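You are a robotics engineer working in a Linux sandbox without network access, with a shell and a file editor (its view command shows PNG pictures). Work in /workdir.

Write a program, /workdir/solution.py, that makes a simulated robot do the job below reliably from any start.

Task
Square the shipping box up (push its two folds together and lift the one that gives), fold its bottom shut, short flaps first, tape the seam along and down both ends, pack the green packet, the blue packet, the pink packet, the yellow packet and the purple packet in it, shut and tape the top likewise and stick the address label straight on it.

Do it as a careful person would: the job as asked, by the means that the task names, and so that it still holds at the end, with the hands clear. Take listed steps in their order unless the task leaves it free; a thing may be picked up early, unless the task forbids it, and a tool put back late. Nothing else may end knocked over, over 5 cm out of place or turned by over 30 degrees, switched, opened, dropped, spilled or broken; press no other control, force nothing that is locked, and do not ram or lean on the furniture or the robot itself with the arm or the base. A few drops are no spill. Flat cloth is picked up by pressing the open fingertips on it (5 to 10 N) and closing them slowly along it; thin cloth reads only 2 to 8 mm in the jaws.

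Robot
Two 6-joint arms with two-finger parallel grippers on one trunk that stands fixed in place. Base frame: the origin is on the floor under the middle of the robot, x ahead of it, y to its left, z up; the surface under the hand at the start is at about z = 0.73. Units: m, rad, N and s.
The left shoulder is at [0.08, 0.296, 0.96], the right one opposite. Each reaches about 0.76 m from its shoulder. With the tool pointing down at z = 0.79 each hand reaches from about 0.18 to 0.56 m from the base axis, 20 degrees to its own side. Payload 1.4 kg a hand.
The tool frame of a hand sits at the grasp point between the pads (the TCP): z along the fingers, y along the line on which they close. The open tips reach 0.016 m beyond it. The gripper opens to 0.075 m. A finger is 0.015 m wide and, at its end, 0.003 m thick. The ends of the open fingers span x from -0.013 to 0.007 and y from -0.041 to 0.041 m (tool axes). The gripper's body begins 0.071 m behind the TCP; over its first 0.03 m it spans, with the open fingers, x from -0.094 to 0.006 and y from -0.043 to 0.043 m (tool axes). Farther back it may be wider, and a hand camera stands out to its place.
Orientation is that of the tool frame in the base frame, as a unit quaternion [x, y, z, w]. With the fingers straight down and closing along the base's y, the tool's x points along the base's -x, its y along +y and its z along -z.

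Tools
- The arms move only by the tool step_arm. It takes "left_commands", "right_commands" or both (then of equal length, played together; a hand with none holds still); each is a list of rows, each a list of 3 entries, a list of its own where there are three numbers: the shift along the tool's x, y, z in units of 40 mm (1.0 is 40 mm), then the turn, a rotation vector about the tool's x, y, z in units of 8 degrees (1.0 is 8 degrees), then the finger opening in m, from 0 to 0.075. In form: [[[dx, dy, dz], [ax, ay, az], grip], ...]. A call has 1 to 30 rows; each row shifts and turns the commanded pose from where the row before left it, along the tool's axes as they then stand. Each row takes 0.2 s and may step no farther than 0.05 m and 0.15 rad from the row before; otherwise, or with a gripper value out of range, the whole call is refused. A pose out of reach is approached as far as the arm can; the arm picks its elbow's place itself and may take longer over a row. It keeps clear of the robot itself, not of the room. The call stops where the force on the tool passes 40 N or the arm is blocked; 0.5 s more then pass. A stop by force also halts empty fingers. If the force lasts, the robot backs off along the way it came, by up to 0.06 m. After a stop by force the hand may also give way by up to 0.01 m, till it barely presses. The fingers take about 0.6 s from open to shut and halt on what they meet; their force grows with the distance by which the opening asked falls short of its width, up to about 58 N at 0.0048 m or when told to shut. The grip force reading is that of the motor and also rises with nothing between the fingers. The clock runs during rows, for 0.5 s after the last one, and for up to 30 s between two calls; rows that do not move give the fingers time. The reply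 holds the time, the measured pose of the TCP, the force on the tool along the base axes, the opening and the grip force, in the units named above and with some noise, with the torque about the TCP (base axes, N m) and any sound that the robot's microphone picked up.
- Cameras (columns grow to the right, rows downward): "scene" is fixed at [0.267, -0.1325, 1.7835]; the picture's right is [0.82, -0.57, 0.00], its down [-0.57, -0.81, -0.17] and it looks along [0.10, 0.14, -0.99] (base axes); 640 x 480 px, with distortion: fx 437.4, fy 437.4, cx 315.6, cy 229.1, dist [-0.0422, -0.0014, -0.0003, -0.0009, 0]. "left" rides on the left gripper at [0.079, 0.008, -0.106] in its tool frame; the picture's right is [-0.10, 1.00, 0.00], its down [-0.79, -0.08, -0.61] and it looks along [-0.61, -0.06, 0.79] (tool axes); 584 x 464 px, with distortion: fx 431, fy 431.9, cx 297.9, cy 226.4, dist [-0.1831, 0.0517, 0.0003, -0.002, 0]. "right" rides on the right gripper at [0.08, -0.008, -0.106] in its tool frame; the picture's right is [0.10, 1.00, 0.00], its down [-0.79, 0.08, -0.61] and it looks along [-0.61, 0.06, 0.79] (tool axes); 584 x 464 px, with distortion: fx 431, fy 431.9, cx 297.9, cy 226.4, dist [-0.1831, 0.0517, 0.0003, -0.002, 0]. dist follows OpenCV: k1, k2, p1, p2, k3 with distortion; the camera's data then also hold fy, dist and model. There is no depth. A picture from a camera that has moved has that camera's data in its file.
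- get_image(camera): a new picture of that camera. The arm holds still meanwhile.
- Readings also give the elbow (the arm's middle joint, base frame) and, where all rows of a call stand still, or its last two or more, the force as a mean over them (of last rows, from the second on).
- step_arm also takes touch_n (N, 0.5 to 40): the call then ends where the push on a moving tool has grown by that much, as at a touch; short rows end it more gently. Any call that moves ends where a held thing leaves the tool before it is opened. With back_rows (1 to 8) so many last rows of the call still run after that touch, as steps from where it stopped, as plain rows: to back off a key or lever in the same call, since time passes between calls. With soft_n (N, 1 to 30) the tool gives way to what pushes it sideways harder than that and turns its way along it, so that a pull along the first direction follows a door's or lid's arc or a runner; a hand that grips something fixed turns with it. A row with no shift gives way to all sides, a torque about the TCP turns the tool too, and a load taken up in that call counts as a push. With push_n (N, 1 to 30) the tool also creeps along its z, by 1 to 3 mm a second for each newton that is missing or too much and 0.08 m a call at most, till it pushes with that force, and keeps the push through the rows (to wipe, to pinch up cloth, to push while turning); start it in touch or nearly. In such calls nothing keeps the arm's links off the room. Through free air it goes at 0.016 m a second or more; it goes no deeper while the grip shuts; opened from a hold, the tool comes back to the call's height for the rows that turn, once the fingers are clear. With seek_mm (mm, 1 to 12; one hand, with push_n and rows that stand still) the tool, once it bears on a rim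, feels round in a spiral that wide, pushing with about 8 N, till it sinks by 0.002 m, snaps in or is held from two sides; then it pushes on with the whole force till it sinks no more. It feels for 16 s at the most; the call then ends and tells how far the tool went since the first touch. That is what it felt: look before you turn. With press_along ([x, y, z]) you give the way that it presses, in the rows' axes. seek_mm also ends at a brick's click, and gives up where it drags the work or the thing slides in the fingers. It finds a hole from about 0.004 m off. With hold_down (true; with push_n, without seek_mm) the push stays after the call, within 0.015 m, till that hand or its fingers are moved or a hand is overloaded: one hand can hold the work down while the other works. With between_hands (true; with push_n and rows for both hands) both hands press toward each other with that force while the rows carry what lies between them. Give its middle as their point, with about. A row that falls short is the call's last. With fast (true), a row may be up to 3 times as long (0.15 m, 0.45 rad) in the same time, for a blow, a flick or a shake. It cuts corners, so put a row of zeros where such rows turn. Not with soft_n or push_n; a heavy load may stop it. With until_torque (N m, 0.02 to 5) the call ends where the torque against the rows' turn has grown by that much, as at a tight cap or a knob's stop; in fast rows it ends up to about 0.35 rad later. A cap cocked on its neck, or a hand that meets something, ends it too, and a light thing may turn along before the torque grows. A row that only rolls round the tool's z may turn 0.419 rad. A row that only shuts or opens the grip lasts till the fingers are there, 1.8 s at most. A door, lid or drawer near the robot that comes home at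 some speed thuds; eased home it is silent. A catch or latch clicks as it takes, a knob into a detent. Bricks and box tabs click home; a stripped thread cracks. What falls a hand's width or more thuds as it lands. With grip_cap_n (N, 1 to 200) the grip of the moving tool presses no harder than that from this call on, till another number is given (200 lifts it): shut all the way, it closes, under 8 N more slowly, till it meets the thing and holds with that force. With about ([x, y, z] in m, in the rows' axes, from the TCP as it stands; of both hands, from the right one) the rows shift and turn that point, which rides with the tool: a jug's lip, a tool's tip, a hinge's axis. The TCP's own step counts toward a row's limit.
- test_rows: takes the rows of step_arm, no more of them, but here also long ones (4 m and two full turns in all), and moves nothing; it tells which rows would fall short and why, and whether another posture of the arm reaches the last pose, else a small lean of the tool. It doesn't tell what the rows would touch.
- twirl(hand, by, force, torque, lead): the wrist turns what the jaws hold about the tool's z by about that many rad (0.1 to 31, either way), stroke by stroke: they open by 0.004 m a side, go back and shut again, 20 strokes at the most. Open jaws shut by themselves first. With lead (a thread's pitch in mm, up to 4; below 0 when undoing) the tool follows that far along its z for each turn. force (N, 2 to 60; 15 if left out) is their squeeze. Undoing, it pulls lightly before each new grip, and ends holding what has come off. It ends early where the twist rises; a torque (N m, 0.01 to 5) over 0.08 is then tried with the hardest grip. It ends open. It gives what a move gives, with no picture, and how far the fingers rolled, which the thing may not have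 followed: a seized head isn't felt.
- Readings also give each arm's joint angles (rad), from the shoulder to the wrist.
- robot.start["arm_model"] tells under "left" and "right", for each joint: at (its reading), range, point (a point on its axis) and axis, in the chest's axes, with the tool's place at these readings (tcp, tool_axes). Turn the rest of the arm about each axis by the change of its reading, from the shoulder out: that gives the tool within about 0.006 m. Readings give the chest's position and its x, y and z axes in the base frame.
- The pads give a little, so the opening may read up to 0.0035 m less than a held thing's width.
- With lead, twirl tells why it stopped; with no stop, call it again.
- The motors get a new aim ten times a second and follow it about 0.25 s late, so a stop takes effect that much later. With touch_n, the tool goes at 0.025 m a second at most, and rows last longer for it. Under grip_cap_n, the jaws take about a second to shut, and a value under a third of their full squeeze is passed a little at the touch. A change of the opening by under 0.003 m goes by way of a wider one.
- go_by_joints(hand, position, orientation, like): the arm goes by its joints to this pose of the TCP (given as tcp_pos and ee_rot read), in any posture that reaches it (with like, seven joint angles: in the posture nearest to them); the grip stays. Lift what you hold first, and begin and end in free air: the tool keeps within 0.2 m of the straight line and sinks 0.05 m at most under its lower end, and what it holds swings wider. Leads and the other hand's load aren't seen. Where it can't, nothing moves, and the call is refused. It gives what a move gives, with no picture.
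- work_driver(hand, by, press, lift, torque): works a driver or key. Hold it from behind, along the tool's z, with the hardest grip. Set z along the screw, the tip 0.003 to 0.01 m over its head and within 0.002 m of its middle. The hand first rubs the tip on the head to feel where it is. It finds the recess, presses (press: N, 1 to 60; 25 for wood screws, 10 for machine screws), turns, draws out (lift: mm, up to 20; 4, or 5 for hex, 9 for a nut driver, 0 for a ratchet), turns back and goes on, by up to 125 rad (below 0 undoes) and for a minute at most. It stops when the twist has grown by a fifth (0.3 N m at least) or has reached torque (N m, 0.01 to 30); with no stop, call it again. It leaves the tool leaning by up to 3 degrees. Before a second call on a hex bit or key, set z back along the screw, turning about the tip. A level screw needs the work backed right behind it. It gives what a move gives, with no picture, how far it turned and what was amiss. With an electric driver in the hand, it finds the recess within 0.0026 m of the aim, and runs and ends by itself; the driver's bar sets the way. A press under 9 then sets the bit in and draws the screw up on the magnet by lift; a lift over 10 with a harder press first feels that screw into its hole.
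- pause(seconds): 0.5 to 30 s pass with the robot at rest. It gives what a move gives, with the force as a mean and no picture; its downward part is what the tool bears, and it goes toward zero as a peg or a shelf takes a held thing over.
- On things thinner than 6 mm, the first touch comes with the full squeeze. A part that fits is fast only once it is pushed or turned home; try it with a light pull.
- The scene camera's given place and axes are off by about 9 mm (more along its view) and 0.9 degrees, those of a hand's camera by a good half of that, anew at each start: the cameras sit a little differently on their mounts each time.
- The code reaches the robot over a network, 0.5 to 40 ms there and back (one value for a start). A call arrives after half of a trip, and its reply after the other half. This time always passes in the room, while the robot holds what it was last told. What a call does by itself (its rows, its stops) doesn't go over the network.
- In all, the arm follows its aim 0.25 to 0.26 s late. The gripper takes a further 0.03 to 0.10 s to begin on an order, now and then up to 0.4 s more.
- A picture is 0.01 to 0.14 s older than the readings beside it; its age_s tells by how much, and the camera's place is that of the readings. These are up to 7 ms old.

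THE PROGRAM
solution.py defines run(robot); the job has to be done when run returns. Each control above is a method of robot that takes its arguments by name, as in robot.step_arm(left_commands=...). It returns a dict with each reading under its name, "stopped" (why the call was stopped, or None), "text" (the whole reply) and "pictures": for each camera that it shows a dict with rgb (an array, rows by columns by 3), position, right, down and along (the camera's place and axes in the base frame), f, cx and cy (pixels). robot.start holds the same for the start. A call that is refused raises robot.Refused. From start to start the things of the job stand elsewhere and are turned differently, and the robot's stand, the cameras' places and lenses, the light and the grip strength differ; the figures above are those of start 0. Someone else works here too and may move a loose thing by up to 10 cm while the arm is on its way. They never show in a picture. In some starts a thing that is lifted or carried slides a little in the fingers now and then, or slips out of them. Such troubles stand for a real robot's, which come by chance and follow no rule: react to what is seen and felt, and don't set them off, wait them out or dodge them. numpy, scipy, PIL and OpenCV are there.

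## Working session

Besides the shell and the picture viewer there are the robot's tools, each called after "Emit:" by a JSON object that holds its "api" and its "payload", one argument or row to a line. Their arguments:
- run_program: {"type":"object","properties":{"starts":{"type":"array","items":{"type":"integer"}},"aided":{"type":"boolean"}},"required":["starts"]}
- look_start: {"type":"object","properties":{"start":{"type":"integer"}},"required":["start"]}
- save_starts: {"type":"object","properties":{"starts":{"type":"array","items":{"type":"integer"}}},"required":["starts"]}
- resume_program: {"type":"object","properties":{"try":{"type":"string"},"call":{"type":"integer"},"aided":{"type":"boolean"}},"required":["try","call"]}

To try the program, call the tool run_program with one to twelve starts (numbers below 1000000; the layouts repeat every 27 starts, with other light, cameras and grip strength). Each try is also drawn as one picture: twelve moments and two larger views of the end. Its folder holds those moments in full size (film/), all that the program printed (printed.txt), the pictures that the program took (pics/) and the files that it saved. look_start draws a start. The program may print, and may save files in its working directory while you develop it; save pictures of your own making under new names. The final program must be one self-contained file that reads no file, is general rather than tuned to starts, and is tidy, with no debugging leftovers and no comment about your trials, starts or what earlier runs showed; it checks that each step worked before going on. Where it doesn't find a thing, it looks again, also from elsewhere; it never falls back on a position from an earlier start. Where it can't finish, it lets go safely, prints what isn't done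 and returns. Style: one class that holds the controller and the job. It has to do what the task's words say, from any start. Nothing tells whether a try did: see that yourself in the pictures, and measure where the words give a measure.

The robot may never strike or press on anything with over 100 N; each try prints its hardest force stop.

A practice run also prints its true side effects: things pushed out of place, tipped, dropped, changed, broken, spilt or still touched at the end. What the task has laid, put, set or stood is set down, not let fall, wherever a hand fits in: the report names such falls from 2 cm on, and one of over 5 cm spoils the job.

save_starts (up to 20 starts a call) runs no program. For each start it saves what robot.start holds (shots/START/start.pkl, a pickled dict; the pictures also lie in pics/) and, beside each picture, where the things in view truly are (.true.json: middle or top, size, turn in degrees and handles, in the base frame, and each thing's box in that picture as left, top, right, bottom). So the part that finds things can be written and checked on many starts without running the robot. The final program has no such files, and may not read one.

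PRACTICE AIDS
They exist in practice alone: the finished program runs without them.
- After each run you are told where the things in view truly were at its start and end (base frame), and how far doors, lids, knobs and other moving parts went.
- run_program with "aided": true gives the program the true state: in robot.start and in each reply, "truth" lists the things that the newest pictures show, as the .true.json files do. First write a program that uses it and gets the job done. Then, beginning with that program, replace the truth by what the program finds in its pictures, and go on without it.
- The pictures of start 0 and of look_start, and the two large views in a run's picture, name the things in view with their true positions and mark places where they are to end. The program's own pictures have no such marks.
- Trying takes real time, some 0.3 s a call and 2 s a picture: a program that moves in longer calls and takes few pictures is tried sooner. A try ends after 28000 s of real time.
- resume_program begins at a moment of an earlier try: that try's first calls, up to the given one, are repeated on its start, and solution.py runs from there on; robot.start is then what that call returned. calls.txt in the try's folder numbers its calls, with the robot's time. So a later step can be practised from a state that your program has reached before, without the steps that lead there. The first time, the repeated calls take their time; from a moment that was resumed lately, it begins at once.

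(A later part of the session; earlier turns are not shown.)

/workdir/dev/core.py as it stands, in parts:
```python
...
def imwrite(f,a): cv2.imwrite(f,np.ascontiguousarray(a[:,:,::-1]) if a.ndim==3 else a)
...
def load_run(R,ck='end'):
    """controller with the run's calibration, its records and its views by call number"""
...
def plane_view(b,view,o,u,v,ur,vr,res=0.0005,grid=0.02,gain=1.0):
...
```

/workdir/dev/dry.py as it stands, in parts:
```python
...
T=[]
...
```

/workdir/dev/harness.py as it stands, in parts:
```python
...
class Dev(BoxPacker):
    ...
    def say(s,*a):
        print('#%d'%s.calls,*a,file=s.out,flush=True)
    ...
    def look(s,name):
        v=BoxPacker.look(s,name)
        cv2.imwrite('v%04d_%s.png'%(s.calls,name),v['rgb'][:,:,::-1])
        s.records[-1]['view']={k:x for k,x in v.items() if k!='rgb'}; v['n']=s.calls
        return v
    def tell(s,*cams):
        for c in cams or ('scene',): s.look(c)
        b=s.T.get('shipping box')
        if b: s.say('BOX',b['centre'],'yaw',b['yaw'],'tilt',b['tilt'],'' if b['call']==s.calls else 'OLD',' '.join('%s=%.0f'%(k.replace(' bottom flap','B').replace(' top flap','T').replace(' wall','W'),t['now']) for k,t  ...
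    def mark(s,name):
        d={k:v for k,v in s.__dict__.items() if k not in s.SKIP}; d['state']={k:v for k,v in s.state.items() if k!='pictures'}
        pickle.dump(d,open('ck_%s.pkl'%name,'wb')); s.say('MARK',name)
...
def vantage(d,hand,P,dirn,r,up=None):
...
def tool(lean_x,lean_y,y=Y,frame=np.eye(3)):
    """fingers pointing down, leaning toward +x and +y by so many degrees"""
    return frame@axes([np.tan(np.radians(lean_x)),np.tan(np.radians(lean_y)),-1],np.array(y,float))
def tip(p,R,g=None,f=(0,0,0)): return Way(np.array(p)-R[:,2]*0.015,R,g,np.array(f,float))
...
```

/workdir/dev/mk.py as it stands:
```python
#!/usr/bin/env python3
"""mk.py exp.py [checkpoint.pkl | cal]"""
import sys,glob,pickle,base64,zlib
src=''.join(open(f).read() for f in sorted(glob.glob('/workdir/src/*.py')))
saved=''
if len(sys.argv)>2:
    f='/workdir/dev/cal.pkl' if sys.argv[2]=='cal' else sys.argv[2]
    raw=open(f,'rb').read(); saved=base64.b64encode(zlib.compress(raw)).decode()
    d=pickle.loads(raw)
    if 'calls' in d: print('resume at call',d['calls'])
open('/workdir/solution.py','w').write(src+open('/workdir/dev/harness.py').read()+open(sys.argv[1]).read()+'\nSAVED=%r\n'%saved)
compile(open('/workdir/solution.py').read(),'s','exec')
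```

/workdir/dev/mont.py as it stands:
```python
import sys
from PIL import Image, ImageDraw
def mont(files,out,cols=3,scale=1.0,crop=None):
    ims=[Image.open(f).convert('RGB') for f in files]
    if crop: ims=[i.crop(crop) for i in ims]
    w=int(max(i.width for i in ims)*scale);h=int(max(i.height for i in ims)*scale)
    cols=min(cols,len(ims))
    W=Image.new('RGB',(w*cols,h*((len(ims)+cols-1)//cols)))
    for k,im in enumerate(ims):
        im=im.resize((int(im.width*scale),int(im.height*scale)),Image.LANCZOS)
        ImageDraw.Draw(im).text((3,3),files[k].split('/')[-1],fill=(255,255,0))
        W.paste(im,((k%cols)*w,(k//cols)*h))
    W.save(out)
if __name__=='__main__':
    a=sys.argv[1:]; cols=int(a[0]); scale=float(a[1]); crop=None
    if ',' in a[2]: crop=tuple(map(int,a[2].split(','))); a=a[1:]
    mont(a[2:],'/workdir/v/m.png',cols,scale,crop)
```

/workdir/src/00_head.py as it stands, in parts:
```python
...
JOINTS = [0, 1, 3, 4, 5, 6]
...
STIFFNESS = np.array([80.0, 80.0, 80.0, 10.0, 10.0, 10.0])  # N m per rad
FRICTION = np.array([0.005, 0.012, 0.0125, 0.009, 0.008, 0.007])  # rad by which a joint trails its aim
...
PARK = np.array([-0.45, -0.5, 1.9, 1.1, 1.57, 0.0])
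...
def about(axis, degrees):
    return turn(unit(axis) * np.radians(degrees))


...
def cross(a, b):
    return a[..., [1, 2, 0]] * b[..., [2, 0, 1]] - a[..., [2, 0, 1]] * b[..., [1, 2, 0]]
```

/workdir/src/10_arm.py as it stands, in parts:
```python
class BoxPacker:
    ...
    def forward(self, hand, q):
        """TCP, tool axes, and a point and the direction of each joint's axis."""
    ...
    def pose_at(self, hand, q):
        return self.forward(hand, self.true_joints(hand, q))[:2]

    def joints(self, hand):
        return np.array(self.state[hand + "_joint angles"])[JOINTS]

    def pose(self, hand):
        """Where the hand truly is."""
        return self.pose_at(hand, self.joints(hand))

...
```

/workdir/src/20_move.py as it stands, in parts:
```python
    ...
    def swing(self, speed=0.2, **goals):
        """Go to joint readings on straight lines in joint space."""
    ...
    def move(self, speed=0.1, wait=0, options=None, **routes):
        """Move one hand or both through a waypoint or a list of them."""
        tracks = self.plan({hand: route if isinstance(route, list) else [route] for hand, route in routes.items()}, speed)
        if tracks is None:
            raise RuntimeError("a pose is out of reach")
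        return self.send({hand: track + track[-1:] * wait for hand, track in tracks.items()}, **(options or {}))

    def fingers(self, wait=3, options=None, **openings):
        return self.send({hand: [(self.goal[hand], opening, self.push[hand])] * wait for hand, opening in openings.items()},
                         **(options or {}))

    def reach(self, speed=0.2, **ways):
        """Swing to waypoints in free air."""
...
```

View /workdir/v/m.png

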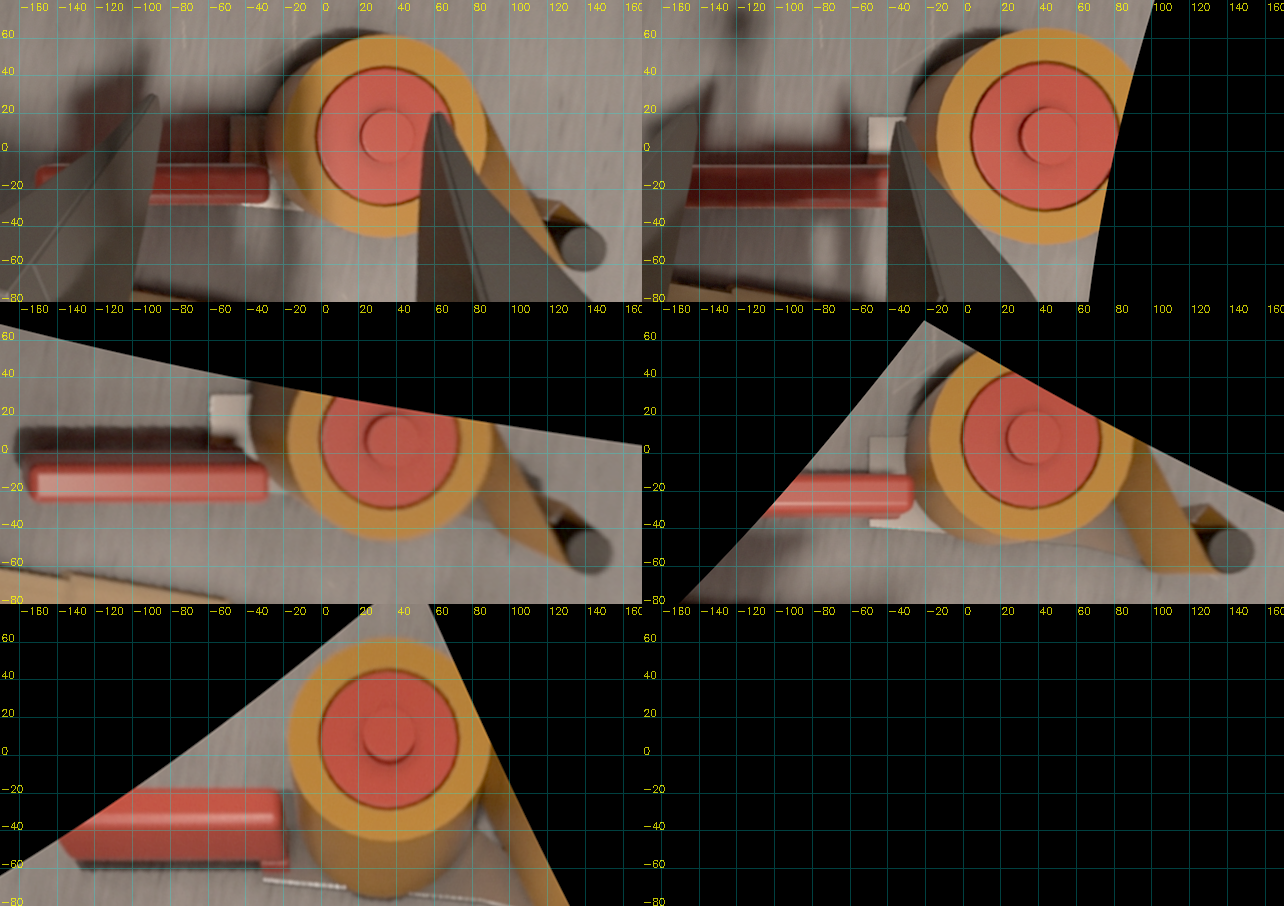

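```bash
cd /workdir
cat > dev/e6.py <<'E'
def main(d):
    d.swing(left=PARK,right=PARK); d.tell()
    c=np.array([0.474,0.409,0.759]); G=about(Z,10)
    Rg=tool(30,0); tg=np.array([-0.062,-0.0175,-0.019])
    R=G@Rg; p=c+G@tg
    d.reach(left=tip(p+Z*0.1,R,0.05)); d.look('left')
    d.move(0.06,left=tip(p,R)); d.fingers(5,left=0.0); d.look('left')
    d.move(0.05,left=tip(p+Z*0.06,R)); d.look('left'); d.say(d.T['red tape gun'],d.pose('left'))
    d.say('tau',STIFFNESS*(d.aim['left']-d.joints('left')))
    d.mark('up')
    d.move(0.1,left=tip(p+Z*0.15,R)); d.say('tau',STIFFNESS*(d.aim['left']-d.joints('left')))
    G2=about(Z,-60); 
    d.move(0.1,left=tip(np.array([0.36,0.19,0.87]),G2@Rg)); d.look('left'); d.say(d.T['red tape gun'],d.pose('left'))
    g=d.T['red tape gun']; G2=about(Z,g['yaw']); nose=np.array(g['centre'])+G2@[0.13,-0.04,-0.01]
    for dirn,r in (((0,0.3,-1),0.17),((0.5,1,-0.5),0.2),((-0.3,1,-0.6),0.2),((0.8,0.6,-0.5),0.2),((0.2,1,-0.1),0.2),((-0.5,0.6,-0.5),0.2)):
        v=vantage(d,'right',nose,np.array(dirn,float),r)
        if v is None: print('skip',dirn); continue
        d.reach(right=v); d.look('right'); d.swing(right=PARK*0.3+d.goal['right']*0.7)
E
dev/mk.py dev/e6.py cal && dev/dry.py 9 | tail -8
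```

```text
    try: main(d)
         ~~~~^^^
  File "solution.py", line 596, in main
    d.move(0.05,left=tip(p+Z*0.06,R)); d.look('left'); d.say(d.T['red tape gun'],d.pose('left'))
                                                             ~~~^^^^^^^^^^^^^^^^
KeyError: 'red tape gun'

dry: 11 s, 9 calls
```

Emit:
{"api": "run_program", "payload": {
  "starts": [9],
  "aided": true
}}

```text
start 9: the program ran to its end; ended at 54 s after 30 calls; force stops 0; side effects: tape gun is still touched; picture: runs/019_start9/film.png
truly, at the start (base frame, m): shipping box middle [0.415, 0.185, 0.732], turned -90.0 degrees; green packet middle [0.61, 0.27, 0.746], turned -87.0 degrees; shipping box inside top [0.37, 0.185, 0.818], turned -90.0 degrees; blue packet middle [0.61, 0.15, 0.745], turned -92.0 degrees; pink packet middle [0.654, 0.033, 0.742], turned -7.0 degrees; yellow packet middle [0.651, -0.132, 0.744], turned -78.0 degrees; purple packet middle [0.391, -0.2, 0.742], turned 75.0 degrees; address label middle [0.48, -0.2, 0.805], turned -90.0 degrees; shipping box back bottom flap middle [0.321, 0.015, 0.742], turned to 0.0 degrees (shut 90.0, open 0.0); shipping box back wall middle [0.415, 0.015, 0.742], turned to 178.0 degrees (shut 90.0, open 0.0); shipping box left bottom flap middle [0.325, 0.22, 0.739], turned to 0.0 degrees (shut 90.0, open 0.0); shipping box back top flap middle [0.509, 0.015, 0.742], turned to 0.0 degrees (shut 90.0, open 0.0); label feeder middle [0.506, -0.2, 0.767], turned -90.0 degrees; shipping box front bottom flap middle [0.321, 0.185, 0.732], turned to 0.0 degrees (shut 90.0, open 0.0); shipping box left wall middle [0.415, 0.22, 0.739], turned to 2.0 degrees (shut 90.0, open 0.0); shipping box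 left top flap middle [0.505, 0.22, 0.739], turned to 0.0 degrees (shut 90.0, open 0.0)
truly, at the end (base frame, m): green packet middle [0.61, 0.27, 0.746], turned -87.0 degrees; shipping box inside top [0.37, 0.185, 0.818], turned -90.0 degrees; blue packet middle [0.61, 0.15, 0.745], turned -92.0 degrees; pink packet middle [0.654, 0.033, 0.742], turned -7.0 degrees; yellow packet middle [0.651, -0.132, 0.744], turned -78.0 degrees; purple packet middle [0.391, -0.2, 0.742], turned 75.0 degrees; address label middle [0.48, -0.2, 0.805], turned -90.0 degrees; red tape gun middle [0.393, 0.153, 0.872], turned -59.0 degrees; shipping box left bottom flap middle [0.325, 0.22, 0.739], turned to 0.0 degrees (shut 90.0, open 0.0); shipping box front bottom flap middle [0.321, 0.185, 0.732], turned to 0.0 degrees (shut 90.0, open 0.0); shipping box left wall middle [0.415, 0.22, 0.739], turned to 2.0 degrees (shut 90.0, open 0.0); shipping box left top flap middle [0.505, 0.22, 0.739], turned to 0.0 degrees (shut 90.0, open 0.0); label feeder middle [0.506, -0.2, 0.767], turned -90.0 degrees; shipping box front top flap middle [0.509, 0.185, 0.732], turned to 0.0 degrees (shut 90.0, open 0.0); shipping box back bottom flap middle [0.321, 0.015, 0.742], turned to 0.0 degrees (shut 90.0, open 0.0); shipping box back wall middle [0.415, 0.015, 0.742], turned to 178.0 degrees (shut 90.0, open 0.0)
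truly, parts that move: shipping box back bottom flap turns from 90 (shut) to 0 (open) degrees: 0 at the start, 0 to 0 on the way, 0 at the end; shipping box back wall turns from 90 (shut) to 0 (open) degrees: 178 at the start, 178 to 178 on the way, 178 at the end; shipping box left bottom flap turns from 90 (shut) to 0 (open) degrees: 0 at the start, 0 to 0 on the way, 0 at the end; shipping box back top flap turns from 90 (shut) to 0 (open) degrees: 0 at the start, 0 to 0 on the way, 0 at the end; shipping box front bottom flap turns from 90 (shut) to 0 (open) degrees: 0 at the start, 0 to 0 on the way, 0 at the end; shipping box left wall turns from 90 (shut) to 0 (open) degrees: 2 at the start, 2 to 2 on the way, 2 at the end; shipping box left top flap turns from 90 (shut) to 0 (open) degrees: 0 at the start, 0 to 0 on the way, 0 at the end; shipping box front top flap turns from 90 (shut) to 0 (open) degrees: 0 at the start, 0 to 0 on the way, 0 at the end
```

```bash
cd /workdir && R=runs/019_start9; cut -c1-250 $R/log.txt | head -24; python3 dev/mont.py 3 0.75 $(ls $R/v*left.png $R/v*right.png)
```

```text
#1 3.4 |l [0.267 0.396 1.071] e[-1.8 -1.4 -0.6] 0.4d F[ 0.4  0.3 -0.3] g74.9/0 |r [ 0.267 -0.4    1.074] e[-0.3  0.6 -0. ] 0.5d F[ 0.2 -0.1 -0.1] g75.0/0  
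#2 BOX [0.415, 0.185, 0.732] yaw -90.0 tilt 0  backB=0 backT=0 backW=178 frontB=0 leftB=0 leftT=0 leftW=2
#3 5.7 |l [0.408 0.38  0.851] e[-0.8 -0.  -2.3] 0.4d F[-0.1 -0.1  0.3] g49.9/0  
#5 8.1 |l [0.404 0.38  0.752] e[-4.5  0.1 -1.5] 0.5d F[ 0.6 -0.  -1.5] g49.9/0  
#6 9.8 |l [0.404 0.379 0.751] e[-4.9 -1.  -2. ] 0.6d F[ 0.5  0.  -1.1] g22.0/60  
#8 11.6 |l [0.386 0.374 0.799] e[-23.   -5.8 -14.4] 5.6d F[1.2 0.4 4.9] g22.0/60  
#9 {'name': 'red tape gun', 'centre': [0.455, 0.405, 0.798], 'size': [0.307, 0.125, 0.058], 'yaw': 10.0, 'tilt': 5, 'foot_top_z': [0.754, 0.842], 'handles': [[0.366, 0.372, 0.807]], 'call': 9} (array([0.3856, 0.3738, 0.7986]), array([[-0.8971, -0.169
       [-0.1561,  0.9856,  0.0658],
       [-0.4134, -0.0046, -0.9105]]))
#9 tau [ 0.1836 -2.5493 -2.1376 -0.5529  0.0813 -0.0177]
#9 MARK up
#10 13.2 |l [0.388 0.375 0.886] e[-20.9  -4.9 -16.8] 6.0d F[1.1 0.3 5.7] g22.0/60  
#10 tau [ 0.3611 -2.9514 -2.1233 -0.5676  0.0652 -0.003 ]
#11 16.4 |l [0.339 0.207 0.869] e[-17.6  10.5 -13.7] 5.5d F[ 1.2 -1.7  4.1] g22.0/60  
#12 {'name': 'red tape gun', 'centre': [0.391, 0.156, 0.871], 'size': [0.307, 0.125, 0.058], 'yaw': -59.0, 'tilt': 5, 'foot_top_z': [0.826, 0.915], 'handles': [[0.329, 0.227, 0.879]], 'call': 12} (array([0.3387, 0.207 , 0.8693]), array([[-0.4828,  0.
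       [ 0.7652,  0.5143, -0.3872],
       [-0.4258, -0.0467, -0.9036]]))
#13 21.4 |r [0.424 0.019 0.889] e[1.1 0.1 0.9] 0.7d F[0.2 0.6 0.2] g75.0/0  
#15 23.4 |r [ 0.441 -0.116  0.972] e[-1.1  0.6 -1.4] 0.5d F[-0.1 -0.9  0.6] g75.0/0  
#16 29.3 |r [ 0.399 -0.025  0.879] e[-1.2 -1.3 -2.9] 0.5d F[-0.6 -0.2  1.2] g75.0/0  
#18 31.1 |r [ 0.43  -0.169  0.952] e[-1.5  1.2 -5.1] 0.8d F[-1.  -0.2  1.8] g75.0/0  
#19 34.7 |r [ 0.437 -0.024  0.885] e[-1.1  0.8 -0.9] 0.4d F[-0.  -0.2 -0.1] g75.0/0  
#21 36.9 |r [ 0.447 -0.183  0.967] e[-1.5 -0.1 -2.2] 0.2d F[-0.6 -0.3  0.9] g75.0/0  
#22 40.1 |r [ 0.38  -0.006  0.882] e[-0.6 -0.4 -1.8] 0.3d F[ 0.1  0.5 -0.4] g75.0/0  
```

View /workdir/v/m.png

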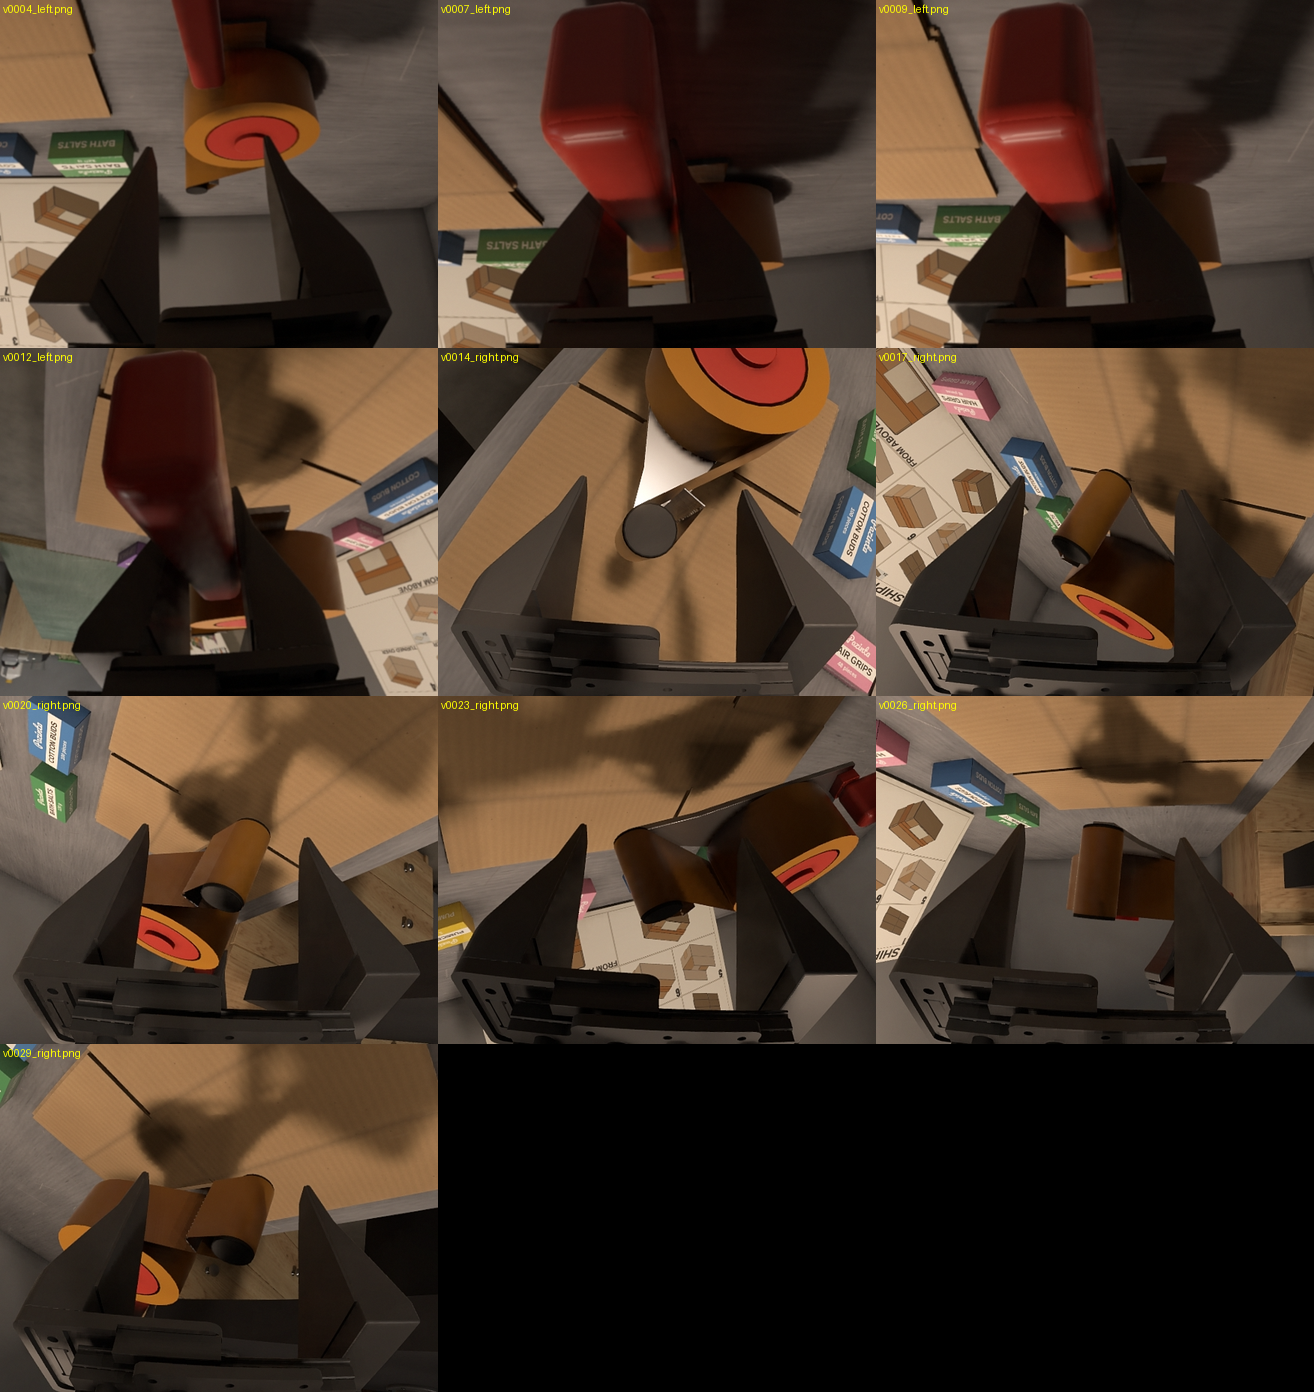

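```bash
cd /workdir && cat >> dev/core.py <<'E'
def kabsch(A,B):
    a,b=A.mean(0),B.mean(0); U,_,Vt=np.linalg.svd((B-b).T@(A-a)); R=U@np.diag([1,1,np.linalg.det(U@Vt)])@Vt; return R,b-R@a
E
cat > /tmp/t.py <<'E'
exec(open('/workdir/dev/core.py').read())
b,rec,V=load_run('runs/019_start9')
c=np.array([0.474,0.409,0.759]); G=about(Z,10)
p0,R0=b.pose_at('left',V[7]['q']); p1,R1=b.pose_at('left',V[12]['q'])
G1=R1@R0.T@G; c1=p1+R1@R0.T@(c-p0); print(c1,V[12]['truth']['red tape gun'])
ims=[plane_view(b,V[n],c1+G1[:,2]*0.025,G1[:,0],G1[:,1],(0.09,0.17),(-0.08,0.0),res=0.00018,gain=2,grid=0.01) for n in (14,20,29)]
imwrite('v/m.png',np.hstack(ims))
for n in (14,20,29): print(G1.T@(V[n]['place']-c1))
# weight from all calls holding
A=[];B=[]
for r in rec:
    if r['n'] in (8,10,11):
        q=np.array(r['reply']['left_joint angles'])[JOINTS]; tau=STIFFNESS*(r['aim']['left']-q-0.7*r['lead']['left'])
        tcp,R,pts,sp=b.forward('left',q+b.offset['left']); u=R@R0.T@G[:,0]
        A.append(np.c_[cross(sp,tcp-pts)@Z,sp@np.cross(u,Z)]*9.81/(STIFFNESS*FRICTION)[:,None]); B.append(tau/(STIFFNESS*FRICTION))
x=np.linalg.lstsq(np.vstack(A),np.hstack(B),rcond=None)[0]; print(x[0],x[1]/x[0],G.T@(p0-c))
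E
python3 /tmp/t.py
```

```text
[0.3926 0.1521 0.8709] {'name': 'red tape gun', 'centre': [0.391, 0.156, 0.871], 'size': [0.307, 0.125, 0.058], 'yaw': -59.0, 'tilt': 5, 'foot_top_z': [0.826, 0.915], 'handles': [[0.329, 0.227, 0.879]]}
[ 0.1557 -0.0731  0.1623]
[ 0.2859 -0.0876  0.105 ]
[ 0.285  -0.0206  0.1193]
0.5094544091876889 0.06482881600316576 [-0.0745 -0.0176 -0.008 ]
```

View /workdir/v/m.png

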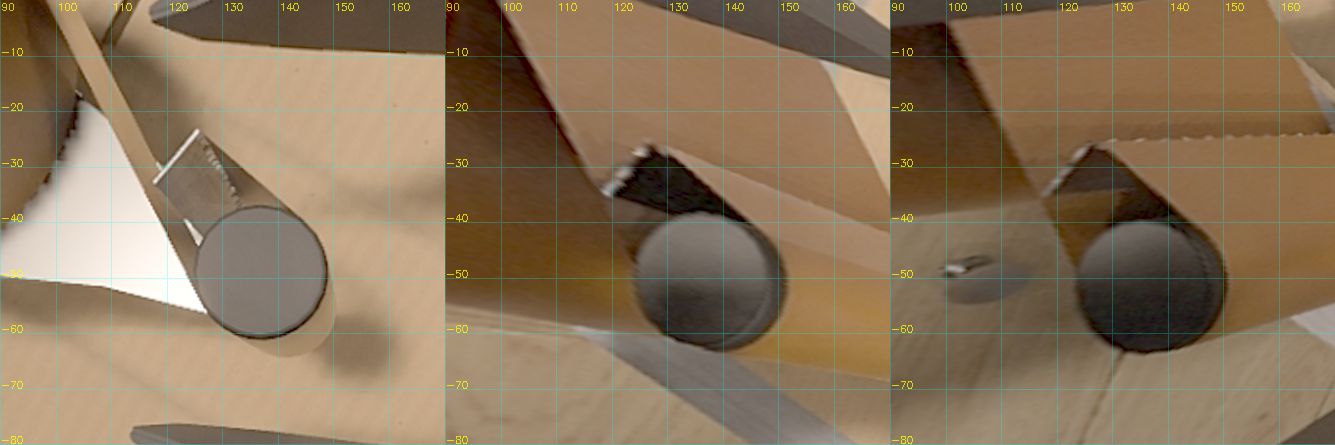

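```bash
cd /workdir; ls; ls runs | tail -5; wc -l src/* dev/*.py
```

```text
dev
pics
runs
shots
solution.py
src
start0
v
015_start9
016_start9
017_start9
018_start9
019_start9
   62 src/00_head.py
  112 src/10_arm.py
  109 src/20_move.py
   32 src/25_room.py
  187 src/30_calib.py
   60 dev/ba.py
   42 dev/ba2.py
   49 dev/core.py
   28 dev/dry.py
    3 dev/e1.py
   23 dev/e2.py
   13 dev/e3.py
   25 dev/e4.py
    8 dev/e5.py
   18 dev/e6.py
   19 dev/e_cal.py
   45 dev/fitk.py
   86 dev/harness.py
   45 dev/kin.py
  121 dev/lib.py
   12 dev/mk.py
   14 dev/mkcal.py
   17 dev/mont.py
   44 dev/t_anchor.py
   25 dev/t_cal.py
   27 dev/t_fit2.py
   17 dev/t_fric.py
   33 dev/t_poses.py
 1276 total
```

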